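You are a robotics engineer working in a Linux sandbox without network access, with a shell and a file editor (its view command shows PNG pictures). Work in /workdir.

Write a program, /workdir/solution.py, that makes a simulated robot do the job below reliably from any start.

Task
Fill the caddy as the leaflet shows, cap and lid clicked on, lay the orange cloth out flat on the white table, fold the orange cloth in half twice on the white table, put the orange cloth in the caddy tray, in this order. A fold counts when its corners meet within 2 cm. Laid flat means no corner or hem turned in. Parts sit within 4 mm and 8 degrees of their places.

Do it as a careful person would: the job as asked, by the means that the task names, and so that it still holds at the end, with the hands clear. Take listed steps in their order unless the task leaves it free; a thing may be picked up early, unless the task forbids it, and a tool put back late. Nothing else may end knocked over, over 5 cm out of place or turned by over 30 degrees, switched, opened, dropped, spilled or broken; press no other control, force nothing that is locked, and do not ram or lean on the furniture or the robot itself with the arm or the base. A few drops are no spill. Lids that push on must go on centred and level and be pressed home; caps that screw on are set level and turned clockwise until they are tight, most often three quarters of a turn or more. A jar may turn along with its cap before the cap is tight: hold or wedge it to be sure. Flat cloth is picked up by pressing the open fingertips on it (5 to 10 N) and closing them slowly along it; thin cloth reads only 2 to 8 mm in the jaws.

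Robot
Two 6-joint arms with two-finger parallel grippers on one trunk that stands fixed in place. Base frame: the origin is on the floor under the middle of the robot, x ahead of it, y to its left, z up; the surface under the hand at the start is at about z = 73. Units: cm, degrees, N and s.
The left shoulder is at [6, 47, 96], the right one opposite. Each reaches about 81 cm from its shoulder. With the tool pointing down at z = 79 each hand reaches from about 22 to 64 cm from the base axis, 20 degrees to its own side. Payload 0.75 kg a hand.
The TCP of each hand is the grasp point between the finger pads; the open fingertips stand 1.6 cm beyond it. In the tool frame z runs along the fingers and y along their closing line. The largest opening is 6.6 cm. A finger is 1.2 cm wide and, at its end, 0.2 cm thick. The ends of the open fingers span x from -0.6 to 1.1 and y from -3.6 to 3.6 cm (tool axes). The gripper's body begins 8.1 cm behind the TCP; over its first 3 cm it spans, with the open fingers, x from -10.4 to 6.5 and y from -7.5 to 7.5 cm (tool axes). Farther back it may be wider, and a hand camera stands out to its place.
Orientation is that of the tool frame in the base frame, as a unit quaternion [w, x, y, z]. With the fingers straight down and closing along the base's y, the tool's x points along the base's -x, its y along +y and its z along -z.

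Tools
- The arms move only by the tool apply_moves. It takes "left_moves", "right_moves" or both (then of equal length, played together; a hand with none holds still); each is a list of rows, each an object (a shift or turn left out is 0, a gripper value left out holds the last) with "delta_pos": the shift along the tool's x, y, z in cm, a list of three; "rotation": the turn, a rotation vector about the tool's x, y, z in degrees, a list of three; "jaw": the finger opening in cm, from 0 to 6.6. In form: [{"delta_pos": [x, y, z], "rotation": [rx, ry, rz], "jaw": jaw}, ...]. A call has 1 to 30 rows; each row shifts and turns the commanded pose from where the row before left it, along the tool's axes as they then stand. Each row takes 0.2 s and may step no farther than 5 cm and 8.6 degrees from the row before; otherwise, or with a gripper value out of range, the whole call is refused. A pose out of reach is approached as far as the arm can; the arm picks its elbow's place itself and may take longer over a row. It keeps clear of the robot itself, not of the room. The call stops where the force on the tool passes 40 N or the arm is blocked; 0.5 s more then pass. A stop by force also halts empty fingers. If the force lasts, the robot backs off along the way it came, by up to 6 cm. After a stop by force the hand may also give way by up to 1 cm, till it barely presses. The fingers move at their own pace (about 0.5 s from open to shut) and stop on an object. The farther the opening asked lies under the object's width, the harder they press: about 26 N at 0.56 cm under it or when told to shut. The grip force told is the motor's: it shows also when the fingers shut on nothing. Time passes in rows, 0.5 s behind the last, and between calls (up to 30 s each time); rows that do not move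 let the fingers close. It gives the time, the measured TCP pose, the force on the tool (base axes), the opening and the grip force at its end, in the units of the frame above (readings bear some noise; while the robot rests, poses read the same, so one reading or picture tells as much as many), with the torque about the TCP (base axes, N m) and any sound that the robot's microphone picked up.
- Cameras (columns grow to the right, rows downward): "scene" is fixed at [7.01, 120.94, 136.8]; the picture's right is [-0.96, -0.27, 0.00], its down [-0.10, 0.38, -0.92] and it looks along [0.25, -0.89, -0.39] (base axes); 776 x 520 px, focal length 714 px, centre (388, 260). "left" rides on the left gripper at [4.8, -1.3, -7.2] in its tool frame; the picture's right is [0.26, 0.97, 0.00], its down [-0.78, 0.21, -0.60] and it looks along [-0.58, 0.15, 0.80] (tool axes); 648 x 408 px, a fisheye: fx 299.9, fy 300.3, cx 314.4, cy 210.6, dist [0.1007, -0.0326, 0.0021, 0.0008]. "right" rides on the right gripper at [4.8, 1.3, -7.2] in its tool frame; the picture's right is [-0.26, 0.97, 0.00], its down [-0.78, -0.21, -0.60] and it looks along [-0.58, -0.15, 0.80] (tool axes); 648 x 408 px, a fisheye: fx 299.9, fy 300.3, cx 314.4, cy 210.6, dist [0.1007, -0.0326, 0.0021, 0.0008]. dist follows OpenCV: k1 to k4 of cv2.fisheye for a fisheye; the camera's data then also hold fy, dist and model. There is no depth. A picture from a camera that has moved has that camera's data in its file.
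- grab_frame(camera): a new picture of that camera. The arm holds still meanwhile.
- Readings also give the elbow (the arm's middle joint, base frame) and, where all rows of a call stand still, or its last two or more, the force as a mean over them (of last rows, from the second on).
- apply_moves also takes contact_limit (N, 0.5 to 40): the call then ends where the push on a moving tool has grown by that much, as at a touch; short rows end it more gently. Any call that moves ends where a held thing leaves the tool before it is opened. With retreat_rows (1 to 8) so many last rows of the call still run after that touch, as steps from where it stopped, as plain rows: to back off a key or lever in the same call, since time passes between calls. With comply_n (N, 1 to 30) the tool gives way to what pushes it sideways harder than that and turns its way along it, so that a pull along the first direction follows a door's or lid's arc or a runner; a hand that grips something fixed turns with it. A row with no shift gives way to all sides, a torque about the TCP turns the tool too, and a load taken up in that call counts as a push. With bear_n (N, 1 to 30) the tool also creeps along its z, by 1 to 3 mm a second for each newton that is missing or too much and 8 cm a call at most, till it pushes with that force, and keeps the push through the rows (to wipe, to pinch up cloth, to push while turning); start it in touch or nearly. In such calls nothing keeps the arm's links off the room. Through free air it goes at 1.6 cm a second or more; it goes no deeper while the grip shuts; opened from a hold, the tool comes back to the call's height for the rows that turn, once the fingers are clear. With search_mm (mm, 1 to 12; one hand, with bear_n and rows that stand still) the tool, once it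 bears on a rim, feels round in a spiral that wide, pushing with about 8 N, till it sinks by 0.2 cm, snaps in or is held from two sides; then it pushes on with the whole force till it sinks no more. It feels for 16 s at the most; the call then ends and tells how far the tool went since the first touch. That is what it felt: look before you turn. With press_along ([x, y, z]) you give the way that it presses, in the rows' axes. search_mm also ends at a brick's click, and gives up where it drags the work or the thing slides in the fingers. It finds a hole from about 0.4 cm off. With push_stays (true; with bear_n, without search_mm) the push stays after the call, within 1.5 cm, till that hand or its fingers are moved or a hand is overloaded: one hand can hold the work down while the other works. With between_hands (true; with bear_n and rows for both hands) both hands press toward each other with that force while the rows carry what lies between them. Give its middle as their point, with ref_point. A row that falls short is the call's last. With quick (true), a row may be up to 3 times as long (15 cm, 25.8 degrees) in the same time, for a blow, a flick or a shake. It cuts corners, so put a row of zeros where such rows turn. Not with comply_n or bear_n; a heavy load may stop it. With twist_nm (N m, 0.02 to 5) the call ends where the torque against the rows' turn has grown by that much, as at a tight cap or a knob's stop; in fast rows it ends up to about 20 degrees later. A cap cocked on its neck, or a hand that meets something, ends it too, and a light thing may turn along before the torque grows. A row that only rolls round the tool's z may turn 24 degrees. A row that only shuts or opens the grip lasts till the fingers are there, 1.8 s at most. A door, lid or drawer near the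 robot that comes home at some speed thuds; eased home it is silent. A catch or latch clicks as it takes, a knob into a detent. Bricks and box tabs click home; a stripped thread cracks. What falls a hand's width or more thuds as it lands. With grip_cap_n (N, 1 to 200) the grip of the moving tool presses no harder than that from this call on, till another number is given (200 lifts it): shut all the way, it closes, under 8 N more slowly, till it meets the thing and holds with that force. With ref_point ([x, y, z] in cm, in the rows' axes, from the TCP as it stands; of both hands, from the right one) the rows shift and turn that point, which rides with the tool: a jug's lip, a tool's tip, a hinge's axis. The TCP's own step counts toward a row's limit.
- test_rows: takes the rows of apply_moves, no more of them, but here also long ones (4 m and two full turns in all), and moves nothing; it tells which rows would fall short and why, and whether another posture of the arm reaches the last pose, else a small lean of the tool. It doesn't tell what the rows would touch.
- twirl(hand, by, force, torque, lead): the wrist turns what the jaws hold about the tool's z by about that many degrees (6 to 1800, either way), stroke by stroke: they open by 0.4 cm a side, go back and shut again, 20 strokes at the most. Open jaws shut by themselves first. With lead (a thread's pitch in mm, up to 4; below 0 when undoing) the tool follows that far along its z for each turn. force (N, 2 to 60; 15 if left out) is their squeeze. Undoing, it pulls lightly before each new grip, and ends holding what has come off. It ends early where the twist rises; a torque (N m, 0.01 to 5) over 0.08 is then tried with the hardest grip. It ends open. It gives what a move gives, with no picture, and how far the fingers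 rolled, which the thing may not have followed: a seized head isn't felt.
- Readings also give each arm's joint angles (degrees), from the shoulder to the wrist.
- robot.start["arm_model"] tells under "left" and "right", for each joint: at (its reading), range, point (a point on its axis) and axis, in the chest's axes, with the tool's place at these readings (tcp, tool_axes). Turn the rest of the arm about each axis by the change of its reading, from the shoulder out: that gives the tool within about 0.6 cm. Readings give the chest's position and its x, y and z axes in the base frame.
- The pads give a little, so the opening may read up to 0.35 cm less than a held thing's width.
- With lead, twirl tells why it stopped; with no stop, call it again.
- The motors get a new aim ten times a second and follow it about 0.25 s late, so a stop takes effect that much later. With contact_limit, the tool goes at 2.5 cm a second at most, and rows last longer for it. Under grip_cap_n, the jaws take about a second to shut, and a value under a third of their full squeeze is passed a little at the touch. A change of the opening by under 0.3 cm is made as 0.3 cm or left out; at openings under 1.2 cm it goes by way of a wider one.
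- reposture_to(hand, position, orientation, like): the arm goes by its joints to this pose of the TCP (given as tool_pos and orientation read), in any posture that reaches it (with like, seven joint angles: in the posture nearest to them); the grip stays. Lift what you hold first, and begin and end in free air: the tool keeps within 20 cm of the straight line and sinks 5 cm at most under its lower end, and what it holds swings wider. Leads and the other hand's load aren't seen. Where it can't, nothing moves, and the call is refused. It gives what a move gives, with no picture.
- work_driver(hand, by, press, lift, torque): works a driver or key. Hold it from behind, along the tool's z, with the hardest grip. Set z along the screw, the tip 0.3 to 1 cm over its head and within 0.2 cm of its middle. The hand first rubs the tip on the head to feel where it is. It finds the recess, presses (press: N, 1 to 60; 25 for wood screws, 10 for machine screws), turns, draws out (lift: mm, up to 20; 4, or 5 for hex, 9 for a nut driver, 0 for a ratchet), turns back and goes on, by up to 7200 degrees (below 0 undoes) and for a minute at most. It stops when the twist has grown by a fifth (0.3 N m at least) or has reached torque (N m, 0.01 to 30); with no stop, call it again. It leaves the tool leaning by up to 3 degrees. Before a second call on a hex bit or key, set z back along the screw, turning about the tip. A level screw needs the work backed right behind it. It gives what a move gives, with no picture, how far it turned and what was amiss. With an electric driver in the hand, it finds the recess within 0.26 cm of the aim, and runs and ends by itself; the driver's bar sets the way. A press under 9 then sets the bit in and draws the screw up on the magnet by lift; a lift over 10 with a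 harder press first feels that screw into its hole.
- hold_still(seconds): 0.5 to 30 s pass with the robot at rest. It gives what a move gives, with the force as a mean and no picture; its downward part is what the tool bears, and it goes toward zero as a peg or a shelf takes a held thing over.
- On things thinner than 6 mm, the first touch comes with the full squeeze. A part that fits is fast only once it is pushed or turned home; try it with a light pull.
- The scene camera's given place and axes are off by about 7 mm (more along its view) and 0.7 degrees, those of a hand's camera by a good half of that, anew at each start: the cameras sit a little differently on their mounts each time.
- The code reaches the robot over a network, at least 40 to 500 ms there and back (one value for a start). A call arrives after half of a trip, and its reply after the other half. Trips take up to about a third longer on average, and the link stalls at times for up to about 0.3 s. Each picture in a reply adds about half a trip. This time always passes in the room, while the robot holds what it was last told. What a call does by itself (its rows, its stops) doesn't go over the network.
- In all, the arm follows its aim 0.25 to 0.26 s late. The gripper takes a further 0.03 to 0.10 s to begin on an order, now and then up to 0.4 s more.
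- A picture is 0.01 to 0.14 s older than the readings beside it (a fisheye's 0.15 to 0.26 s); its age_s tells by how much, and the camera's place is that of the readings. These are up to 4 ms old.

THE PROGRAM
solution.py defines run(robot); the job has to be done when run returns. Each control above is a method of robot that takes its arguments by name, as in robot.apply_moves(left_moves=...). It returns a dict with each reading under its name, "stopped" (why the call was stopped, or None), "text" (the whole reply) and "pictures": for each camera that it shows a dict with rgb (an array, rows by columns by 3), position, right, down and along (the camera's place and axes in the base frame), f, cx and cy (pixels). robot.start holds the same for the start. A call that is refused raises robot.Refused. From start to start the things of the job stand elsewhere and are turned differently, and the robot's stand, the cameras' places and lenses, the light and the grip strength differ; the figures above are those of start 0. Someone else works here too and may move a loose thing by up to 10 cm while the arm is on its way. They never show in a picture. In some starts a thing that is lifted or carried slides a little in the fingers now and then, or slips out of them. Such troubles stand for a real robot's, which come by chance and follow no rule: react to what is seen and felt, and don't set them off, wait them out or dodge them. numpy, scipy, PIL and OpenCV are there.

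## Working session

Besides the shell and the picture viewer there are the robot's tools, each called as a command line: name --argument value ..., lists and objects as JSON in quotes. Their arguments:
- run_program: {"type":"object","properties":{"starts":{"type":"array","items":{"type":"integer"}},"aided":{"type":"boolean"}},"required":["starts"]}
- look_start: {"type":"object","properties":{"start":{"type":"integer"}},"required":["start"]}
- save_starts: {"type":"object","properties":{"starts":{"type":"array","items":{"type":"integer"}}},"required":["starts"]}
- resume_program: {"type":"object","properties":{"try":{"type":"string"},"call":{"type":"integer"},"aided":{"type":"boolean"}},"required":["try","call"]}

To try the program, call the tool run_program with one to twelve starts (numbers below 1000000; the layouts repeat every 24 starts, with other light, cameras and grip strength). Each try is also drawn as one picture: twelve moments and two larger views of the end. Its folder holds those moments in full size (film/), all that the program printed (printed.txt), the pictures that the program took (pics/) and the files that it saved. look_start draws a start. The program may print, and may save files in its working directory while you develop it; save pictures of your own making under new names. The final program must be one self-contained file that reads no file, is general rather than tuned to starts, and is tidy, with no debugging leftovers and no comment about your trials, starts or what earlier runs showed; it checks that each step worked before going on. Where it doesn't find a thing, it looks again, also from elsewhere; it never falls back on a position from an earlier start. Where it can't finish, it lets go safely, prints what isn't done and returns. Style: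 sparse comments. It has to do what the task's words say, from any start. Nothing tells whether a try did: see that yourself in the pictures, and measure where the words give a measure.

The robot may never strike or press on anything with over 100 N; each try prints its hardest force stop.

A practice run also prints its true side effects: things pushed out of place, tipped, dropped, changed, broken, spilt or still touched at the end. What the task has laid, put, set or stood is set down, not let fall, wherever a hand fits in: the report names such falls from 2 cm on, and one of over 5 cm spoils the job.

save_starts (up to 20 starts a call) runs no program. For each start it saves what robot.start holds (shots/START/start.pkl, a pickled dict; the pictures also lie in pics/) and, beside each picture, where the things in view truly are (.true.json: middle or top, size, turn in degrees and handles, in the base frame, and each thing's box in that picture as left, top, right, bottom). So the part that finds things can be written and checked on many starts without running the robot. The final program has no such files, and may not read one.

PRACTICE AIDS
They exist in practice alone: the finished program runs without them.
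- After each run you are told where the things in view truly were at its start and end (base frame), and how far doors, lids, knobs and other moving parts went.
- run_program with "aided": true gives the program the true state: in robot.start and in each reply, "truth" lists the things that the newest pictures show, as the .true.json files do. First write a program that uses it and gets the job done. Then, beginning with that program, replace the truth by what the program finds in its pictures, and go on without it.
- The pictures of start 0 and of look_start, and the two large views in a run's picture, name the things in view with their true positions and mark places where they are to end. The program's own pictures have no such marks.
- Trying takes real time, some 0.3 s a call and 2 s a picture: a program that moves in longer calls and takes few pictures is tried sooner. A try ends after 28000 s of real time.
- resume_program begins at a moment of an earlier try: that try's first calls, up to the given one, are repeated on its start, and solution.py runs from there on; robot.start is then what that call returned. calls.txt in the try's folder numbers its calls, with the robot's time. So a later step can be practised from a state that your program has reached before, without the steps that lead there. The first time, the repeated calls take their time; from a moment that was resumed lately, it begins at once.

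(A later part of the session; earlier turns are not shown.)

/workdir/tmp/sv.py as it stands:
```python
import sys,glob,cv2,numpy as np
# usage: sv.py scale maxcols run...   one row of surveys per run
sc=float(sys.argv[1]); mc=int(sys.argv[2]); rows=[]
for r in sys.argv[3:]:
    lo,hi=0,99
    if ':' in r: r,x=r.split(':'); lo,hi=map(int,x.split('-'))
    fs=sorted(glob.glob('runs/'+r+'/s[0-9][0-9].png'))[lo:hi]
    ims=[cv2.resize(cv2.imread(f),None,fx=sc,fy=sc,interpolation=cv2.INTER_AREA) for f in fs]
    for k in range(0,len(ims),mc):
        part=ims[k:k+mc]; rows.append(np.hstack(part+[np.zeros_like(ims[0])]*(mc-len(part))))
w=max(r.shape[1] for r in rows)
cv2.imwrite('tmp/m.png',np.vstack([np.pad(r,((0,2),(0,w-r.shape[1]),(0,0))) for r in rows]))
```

```bash
cd /workdir; show(){ grep -v " hang \| laid \| taut \|wipe0" runs/042_start$1/notes.txt | awk '/FLAT/{f=1} f' | cut -c1-${2:-215}; }; show 101 | head -75
```

```text
258    FLAT | 
268 STOP right hand out of reach, approached as far as the arm can: row 5 (row 5: joint 2 at its end (1 is at the shoulder); shor
269   Hem l 0 corner [54.9 23. ] off [ 0.2 -0.1  0.2] yaw -103 skew -10 pitch 0 op 2.6 depth 2.41 inset 4.06 level 0.03 margin 0.95 GAP 0.26
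269   Hem r 0 corner [53. -4.] off [0.2 1.  1. ] yaw 87 skew 0 pitch 32 op 3.5 depth 2.31 inset 3.81 level 0.51 margin 1.4 GAP 0.33
272    land l target [28.8 24.7] seen (array([28. , 23.8]), 87) L [37.4 19.7 83.2] 0.17 R [36.6  0.4 82.4] 0.20 | [28.  23.8 73.1] [40.  22.6 83. ] [36.2 -2.1 83.7] [28.8 -3.4 73.3]
272    land r target [28.  -2.5] seen None L [37.4 19.7 83.2] 0.17 R [36.6  0.4 82.4] 0.20 | [28.  23.8 73.1] [40.  22.6 83. ] [36.2 -2.1 83.7] [28.8 -3.4 73.3]
275    land l target [28.  23.8] seen (array([28.1, 23.8]), 86) L [33.  19.6 79.6] 0.17 R [32.6  0.4 78.8] 0.20 | [28.  23.8 73.1] [35.6 22.5 79.4] [32.1 -2.2 79.9] [28.8 -3.4 73.3]
275    land r target [28.  -2.5] seen None L [33.  19.6 79.6] 0.17 R [32.6  0.4 78.8] 0.20 | [28.  23.8 73.1] [35.6 22.5 79.4] [32.1 -2.2 79.9] [28.8 -3.4 73.3]
277    over [array([30.1, 19.7, 76. ]), array([30.3,  1.2, 76.5])] L [29.6 19.6 75.7] 0.17 R [30.1  0.8 75.7] 0.20 | 
280    down [array([30.1, 19.7, 74.2]), array([30.3,  1.2, 74.7])] L [29.6 19.7 74.2] 0.17 R [30.1  0.8 74.7] 0.20 | [27.8 24.  73.1] [30.9 23.7 74.6] [28.6 -1.4 75.5] [28.3 -3.3 73.4]
282    released | [27.9 24.  73.1] [26.6 23.4 74.7] [26.1 -2.8 73.1] [27.9 -3.4 73.2]
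285    landed l 0 [27.1 23.8] True creased 0.0 | [27.9 24.  73.1] [26.6 23.4 74.7] [26.1 -2.8 73.1] [27.9 -3.4 73.2]
288    landed r 0 [26.  -2.4] True creased 0.0 | [27.9 24.  73.1] [26.6 23.4 74.7] [26.1 -2.8 73.1] [27.9 -3.4 73.2]
291 SURVEY 8 area 0.53 open 0.49 [27.9 24.  73.1 26.6 23.4 74.7 26.1 -2.8 73.1 27.9 -3.4 73.2] [ 1.9  2.1 26.3 26.9 26.9 27.4]  t 1198
291    FOLD1 True | 
291    box 28.85 x 14.00 fill 0.963 | 
294 SURVEY 9 area 0.53 open 0.49 [27.9 24.  73.1 26.6 23.4 74.7 26.1 -2.8 73.1 27.9 -3.4 73.2] [ 1.9  2.1 26.3 26.9 26.9 27.4]  t 1202
302   Pinch l 0 corner [40.4 23.9] off [ 0.4 -0.4  0.2] yaw 0 skew 0 pitch 0 op 4.0 GAP 0.3
302   Pinch r 0 corner [40.5 -4.2] off [0.1 0.2 0.7] yaw 0 skew 0 pitch 0 op 4.0 GAP 0.4
311 SURVEY 10 area 0.51 open 0.49 [40.8 22.2 73.3 40.  21.6 74.5 38.6 -5.1 73.1 40.9 -5.2 73.1] [ 1.6  2.3 26.8 26.9 27.4 27.4]  t 1327
319   Pinch l 0 corner [40.2 22.1] off [-0.  -0.8  0.2] yaw -18 skew -15 pitch 0 op 4.0 GAP 0.23
319   Pinch r 0 corner [38.9 -5.3] off [0.1 0.4 0.7] yaw -3 skew 0 pitch 0 op 4.0 GAP 0.2
328 SURVEY 11 area 0.83 open 0.77 [29.9 18.7 73.2 50.1 16.8 74.8 48.8 -6.3 73.2 30.8 -8.5 73.3] [18.1 20.4 23.2 27.2 31.3 31.9] sides [27.5 21.9 24.4 22.6] diag [32.9 35.4] stray 0.9 t 1451
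338   Hem l 0 corner [30.2 18.5] off [ 1.4 -0.2  0.1] yaw -88 skew 0 pitch 0 op 3.5 depth 1.93 inset 1.14 level -0.02 margin 1.35 GAP 0.17
338   Hem r 0 corner [31.1 -8.3] off [1.6 0.3 0.7] yaw 92 skew 0 pitch 16 op 3.55 depth 2.15 inset 1.48 level 0.34 margin 1.2 GAP 0.17
351 SURVEY 12 area 1.02 open 0.96 [52.9 21.4 74.1 26.4 23.4 74.6 23.7 -2.9 73.  50.4 -4.7 73.8] [26.2 26.5 26.6 26.8 37.  38. ] sides [27.2 27.2 27.7 26.5] diag [38.5 38.2] stray 0.7 t 1565
354    landed l 0 [53.1 21.2] True creased 0.0 | [52.9 21.4 74.1] [26.4 23.4 74.6] [23.7 -2.9 73. ] [50.4 -4.7 73.8]
356    landed l 0 [25.4 24.7] False creased 0.0 | [52.9 21.4 74.1] [26.4 23.4 74.6] [23.7 -2.9 73. ] [50.4 -4.7 73.8]
359    landed r 0 [23.8 -2.6] True creased 0.0 | [52.9 21.4 74.1] [26.4 23.4 74.6] [23.7 -2.9 73. ] [50.4 -4.7 73.8]
361    landed r 0 [50.9 -5.3] True creased 0.0 | [52.9 21.4 74.1] [26.4 23.4 74.6] [23.7 -2.9 73. ] [50.4 -4.7 73.8]
367 SURVEY 13 area 1.03 open 0.96 [52.9 21.4 74.1 26.4 23.4 74.6 23.7 -2.9 73.  50.4 -4.7 73.8] [26.2 26.5 26.6 26.8 37.  38. ] sides [27.3 27.9 26.7 27.6] diag [38.5 38.9] stray 0.6 t 1608
374    repin [ 0.58 -0.78] 0.15 | 
382   Hem l 0 corner [23.9 -3.4] off [0.7 0.8 0.1] yaw 26 skew 30 pitch -4 op 4.4 depth 2.79 inset 2.05 level -0.01 margin 0.6 GAP 0.3
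382   Hem r 0 corner [50.9 -4.7] off [0.5 1.4 0.7] yaw 196 skew 20 pitch -4 op 3.35 depth 1.66 inset 1.59 level 0.33 margin 1.25 GAP 0.2
387 STOP stopped in row 1 (left hand): the held thing left the tool; the commanded pose is now the 
400 SURVEY 14 area 0.38 open 0.35 [22.9 -6.6 73.7 32.1  0.9 73.1 23.7  9.6 73.3 47.7 -0.1 74.9] [11.9 12.1 15.7 16.2 25.7 25.9]  t 1824
408   Pinch l 0 corner [49.1 -0.4] off [ 0.9 -0.7  0.3] yaw -57 skew 0 pitch 12 op 4.0 GAP 0.17
408   Pinch r 0 corner [27.3 -6.1] off [1.  1.3 0.8] yaw -83 skew 0 pitch -4 op 4.0 GAP 0.17
420 SURVEY 15 area 1.0 open 0.92 [ 54.5  -7.5  74.3  28.9 -10.8  73.2  25.5  16.4  73.4  51.   17.4  73.8] [25.1 25.5 25.8 27.4 35.8 37.6] sides [28.1 25.6 27.1 25.1] diag [36.9 38. ] stray 2.0 t 1999
423    landed l 0 [52.4 19.4] False creased 1.24 | [54.5 -7.5 74.3] [ 28.9 -10.8  73.2] [25.5 16.4 73.4] [51.  17.4 73.8]
430    landed l 1 [52.4 19.4] False creased 2.46 | [54.5 -7.5 74.3] [ 28.9 -10.8  73.2] [25.5 16.4 73.4] [51.1 17.1 73.7]
442    landed l 2 [52.4 19.4] False creased 0.0 | [54.5 -7.5 74.3] [ 28.9 -10.8  73.2] [25.5 16.4 73.4] [52.  16.7 73.8]
444    landed l 0 [25.6 16.1] True creased 0.0 | [54.5 -7.5 74.3] [ 28.9 -10.8  73.2] [25.5 16.4 73.4] [52.  16.7 73.8]
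447    landed r 0 [ 29.2 -10.4] True creased 0.0 | [54.5 -7.5 74.3] [ 28.9 -10.8  73.2] [25.5 16.4 73.4] [52.  16.7 73.8]
449    landed r 0 [55.  -7.3] True creased 3.0 | [54.5 -7.5 74.3] [ 28.9 -10.8  73.2] [25.5 16.4 73.4] [52.  16.7 73.8]
454    no wipe | 
456    landed r 1 [55.1 -8. ] True creased 0.0 | [54.7 -8.  74.2] [ 28.9 -10.8  73.2] [25.3 16.4 73.4] [52.  16.8 73.8]
462 SURVEY 16 area 1.0 open 0.93 [ 54.7  -8.   74.2  28.9 -10.8  73.2  25.3  16.4  73.4  52.   16.8  73.8] [24.9 26.  26.7 27.4 36.  38.2] sides [27.9 24.7 25.2 26.8] diag [35.9 38. ] stray 1.6 t 2129
470   Pinch l 0 corner [51.9 16.7] off [ 1.  -0.2  0.2] yaw -87 skew 0 pitch 0 op 4.0 GAP 0.36
470   Pinch r 0 corner [25.2 16.5] off [1.8 1.7 1.3] yaw -87 skew 0 pitch -24 op 4.0 GAP 0.17
479 SURVEY 17 area 0.92 open 0.84 [31.4 23.6 73.1 28.7 -3.4 73.5 51.9 -5.2 75.  48.8 17.6 73.5] [18.4 23.1 23.3 27.1 29.1 35.4] sides [27.7 24.8 26.4 22.2] diag [34.5 37.1] stray 1.9 t 2269
482    landed l 0 [57.3 21.7] False creased 2.44 | [31.4 23.6 73.1] [28.7 -3.4 73.5] [51.9 -5.2 75. ] [48.8 17.6 73.5]
487    no wipe | 
489    landed l 1 [57.3 21.7] False creased 1.48 | [31.4 23.6 73.1] [28.7 -3.4 73.5] [52.4 -4.9 75.3] [48.5 17.  73.8]
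489    no wipe | 
491    landed l 2 [57.3 21.7] False creased 1.61 | [31.4 23.6 73.1] [28.7 -3.4 73.5] [52.4 -4.9 75.3] [48.5 17.  73.8]
493    landed l 0 [31.5 23.3] True creased 0.0 | [31.4 23.6 73.1] [28.7 -3.4 73.5] [52.4 -4.9 75.3] [48.5 17.  73.8]
496    landed r 0 [28.9 -2.8] True creased 0.0 | [31.4 23.6 73.1] [28.7 -3.4 73.5] [52.4 -4.9 75.3] [48.5 17.  73.8]
498    landed r 0 [53.5 -5.1] True creased 1.98 | [31.4 23.6 73.1] [28.7 -3.4 73.5] [52.4 -4.9 75.3] [48.5 17.  73.8]
505    landed r 1 [53.5 -5.1] False creased 3.37 | [31.3 23.6 73.1] [29.  -3.6 73.4] [55.7 -3.6 74.2] [48.7 17.1 73.7]
517    landed r 2 [53.5 -5.1] False creased 3.26 | [31.3 23.6 73.1] [29.  -3.5 73.4] [56.  -3.6 73.4] [48.7 17.1 73.7]
520 SURVEY 18 area 0.94 open 0.86 [31.3 23.6 73.1 29.  -3.5 73.4 56.  -3.6 73.4 48.7 17.1 73.7] [18.6 22.  27.  27.2 28.5 36.7] sides [28.  27.8 25.3 21.9] diag [34.3 38. ] stray 1.8 t 2446
527    repin [-1.4   0.04] -0.4 | 
532    repin [-1.45  0.11] -0.45 | 
539    repin [-0.85  0.07] 0.15 | 
545   Hem l 0 corner [31.3 23.1] off [ 2.7 -1.6  0.1] yaw -94 skew 0 pitch 0 op 3.6 depth 3.55 inset 2.33 level -0.01 margin -0.25 GAP 0.26
545   Hem r 0 corner [28.8 -3.3] off [1.7 2.2 0.9] yaw 86 skew 0 pitch 16 op 3.5 depth 2.91 inset 3.01 level 0.44 margin 0.35 GAP 0.17
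555 SURVEY 19 area 1.02 open 0.96 [51.4 21.9 74.  52.8 -5.  73.1 25.8 -4.6 73.4 26.5 22.2 73.5] [24.9 26.8 27.  27.  36.9 37.8] sides [27.  27.1 27.1 26.1] diag [37.8 38.1] stray 0.4 t 2667
558    landed l 0 [52.4 21.7] True creased 0.0 | [51.4 21.9 74. ] [52.8 -5.  73.1] [25.8 -4.6 73.4] [26.5 22.2 73.5]
560    landed l 0 [26.7 22. ] True creased 0.0 | [51.4 21.9 74. ] [52.8 -5.  73.1] [25.8 -4.6 73.4] [26.5 22.2 73.5]
563    landed r 0 [26.1 -4.3] True creased 0.0 | [51.4 21.9 74. ] [52.8 -5.  73.1] [25.8 -4.6 73.4] [26.5 22.2 73.5]
565    landed r 0 [53.2 -4.9] True creased 0.0 | [51.4 21.9 74. ] [52.8 -5.  73.1] [25.8 -4.6 73.4] [26.5 22.2 73.5]
567 SURVEY 20 area 1.02 open 0.96 [51.4 21.9 74.  52.8 -5.  73.1 25.8 -4.6 73.4 26.5 22.2 73.5] [24.9 26.8 27.  27.  36.9 37.8] sides [27.1 27.2 27.1 26. ] diag [37.7 38.2] stray 0.4 t 2705
567    FLAT | 
574    repin [-0.81 -0.31] 1.8 | 
```

```bash
cd /workdir; python tmp/sv.py 0.62 11 042_start101 042_start102 042_start104
```

```text
(no output)
```

View /workdir/tmp/m.png

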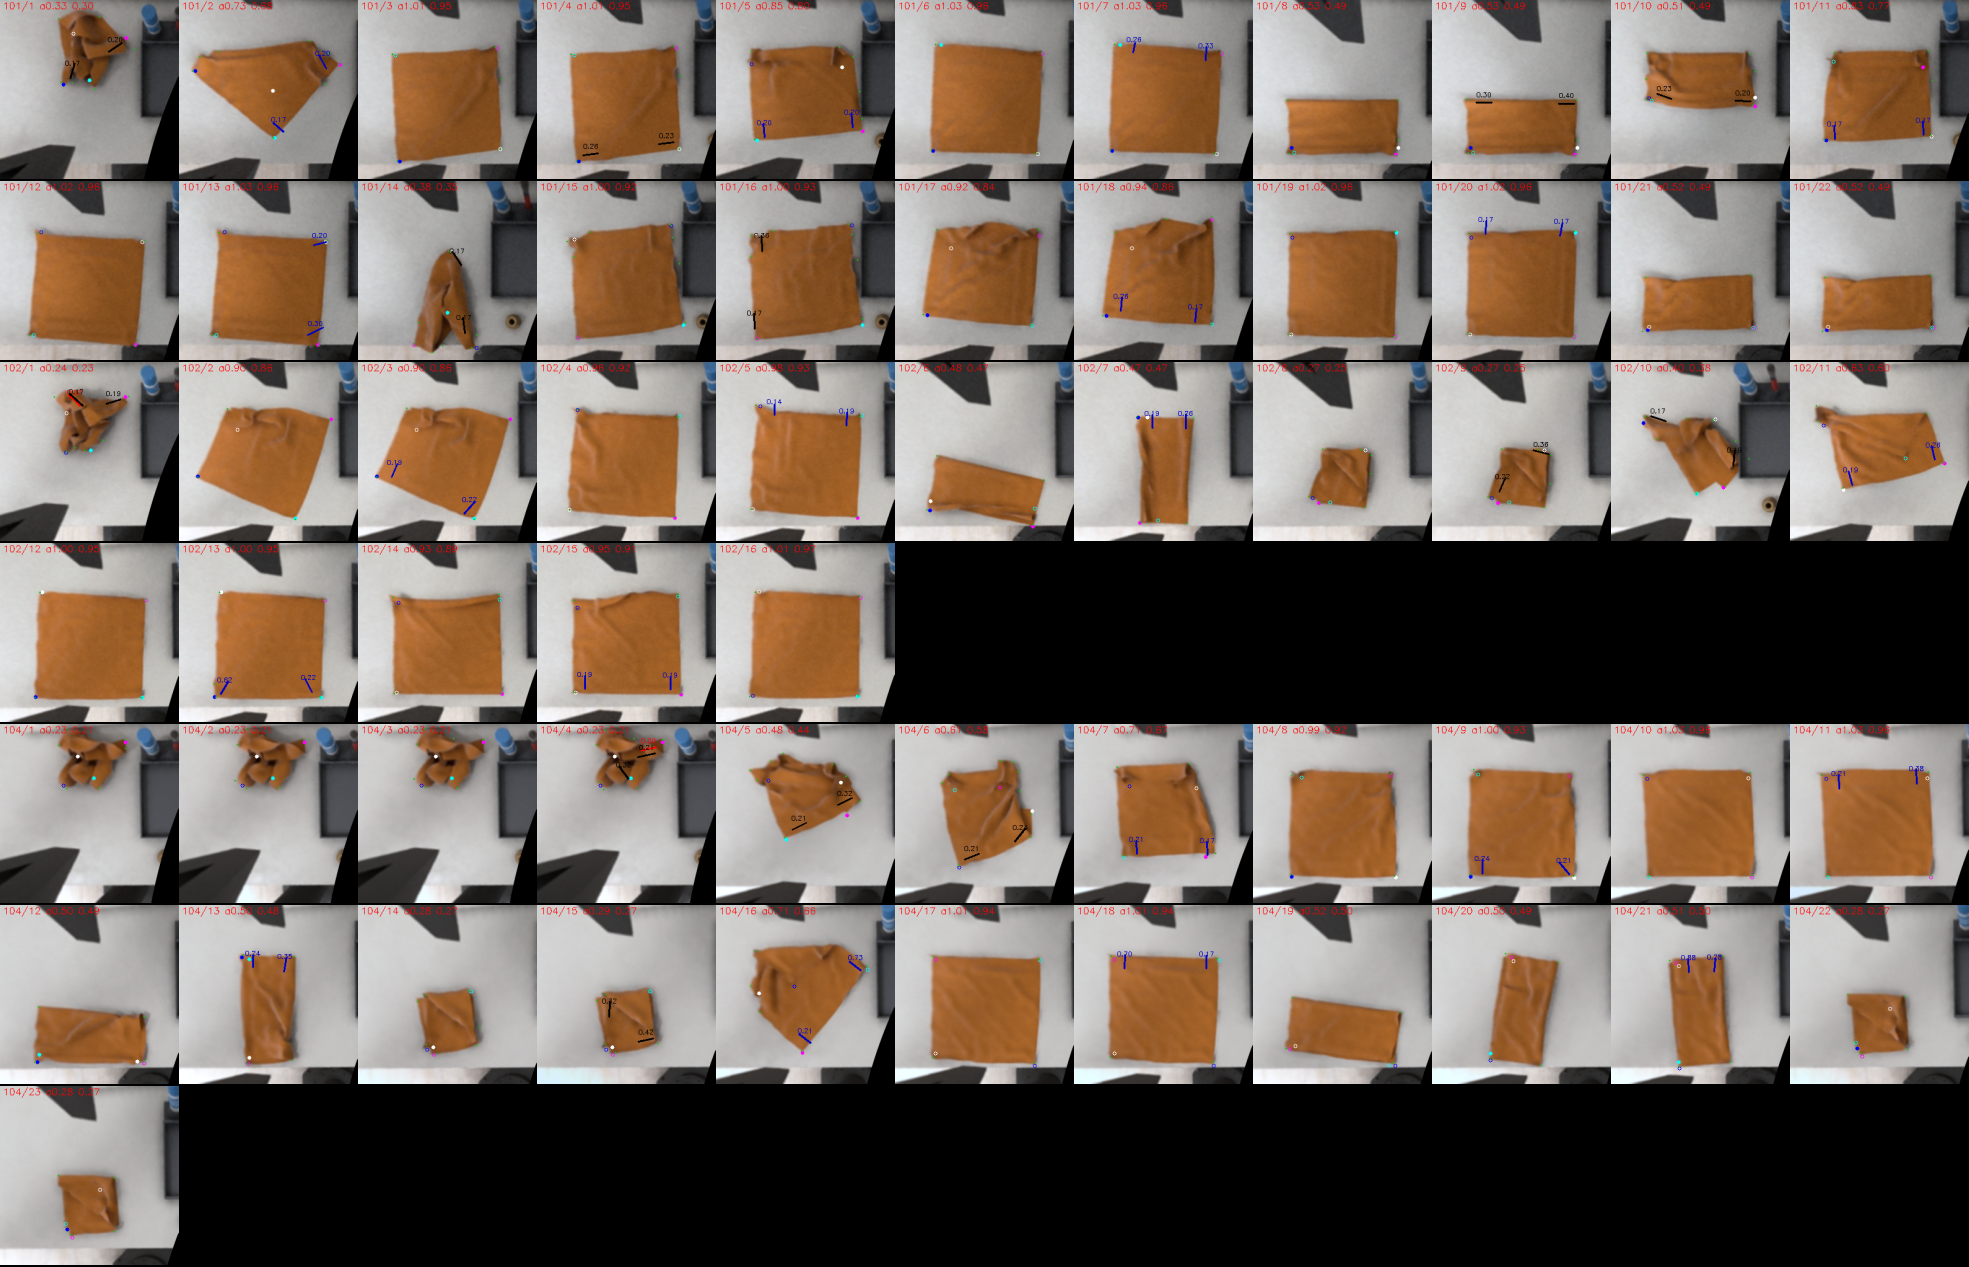

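```bash
cd /workdir; python tmp/sv.py 0.62 11 042_start107 042_start109 042_start110 042_start103; cp tmp/m.png tmp/m1.png;  python tmp/sv.py 0.62 11 042_start105 042_start106 042_start108 042_start111 042_start112
```

```text
(no output)
```

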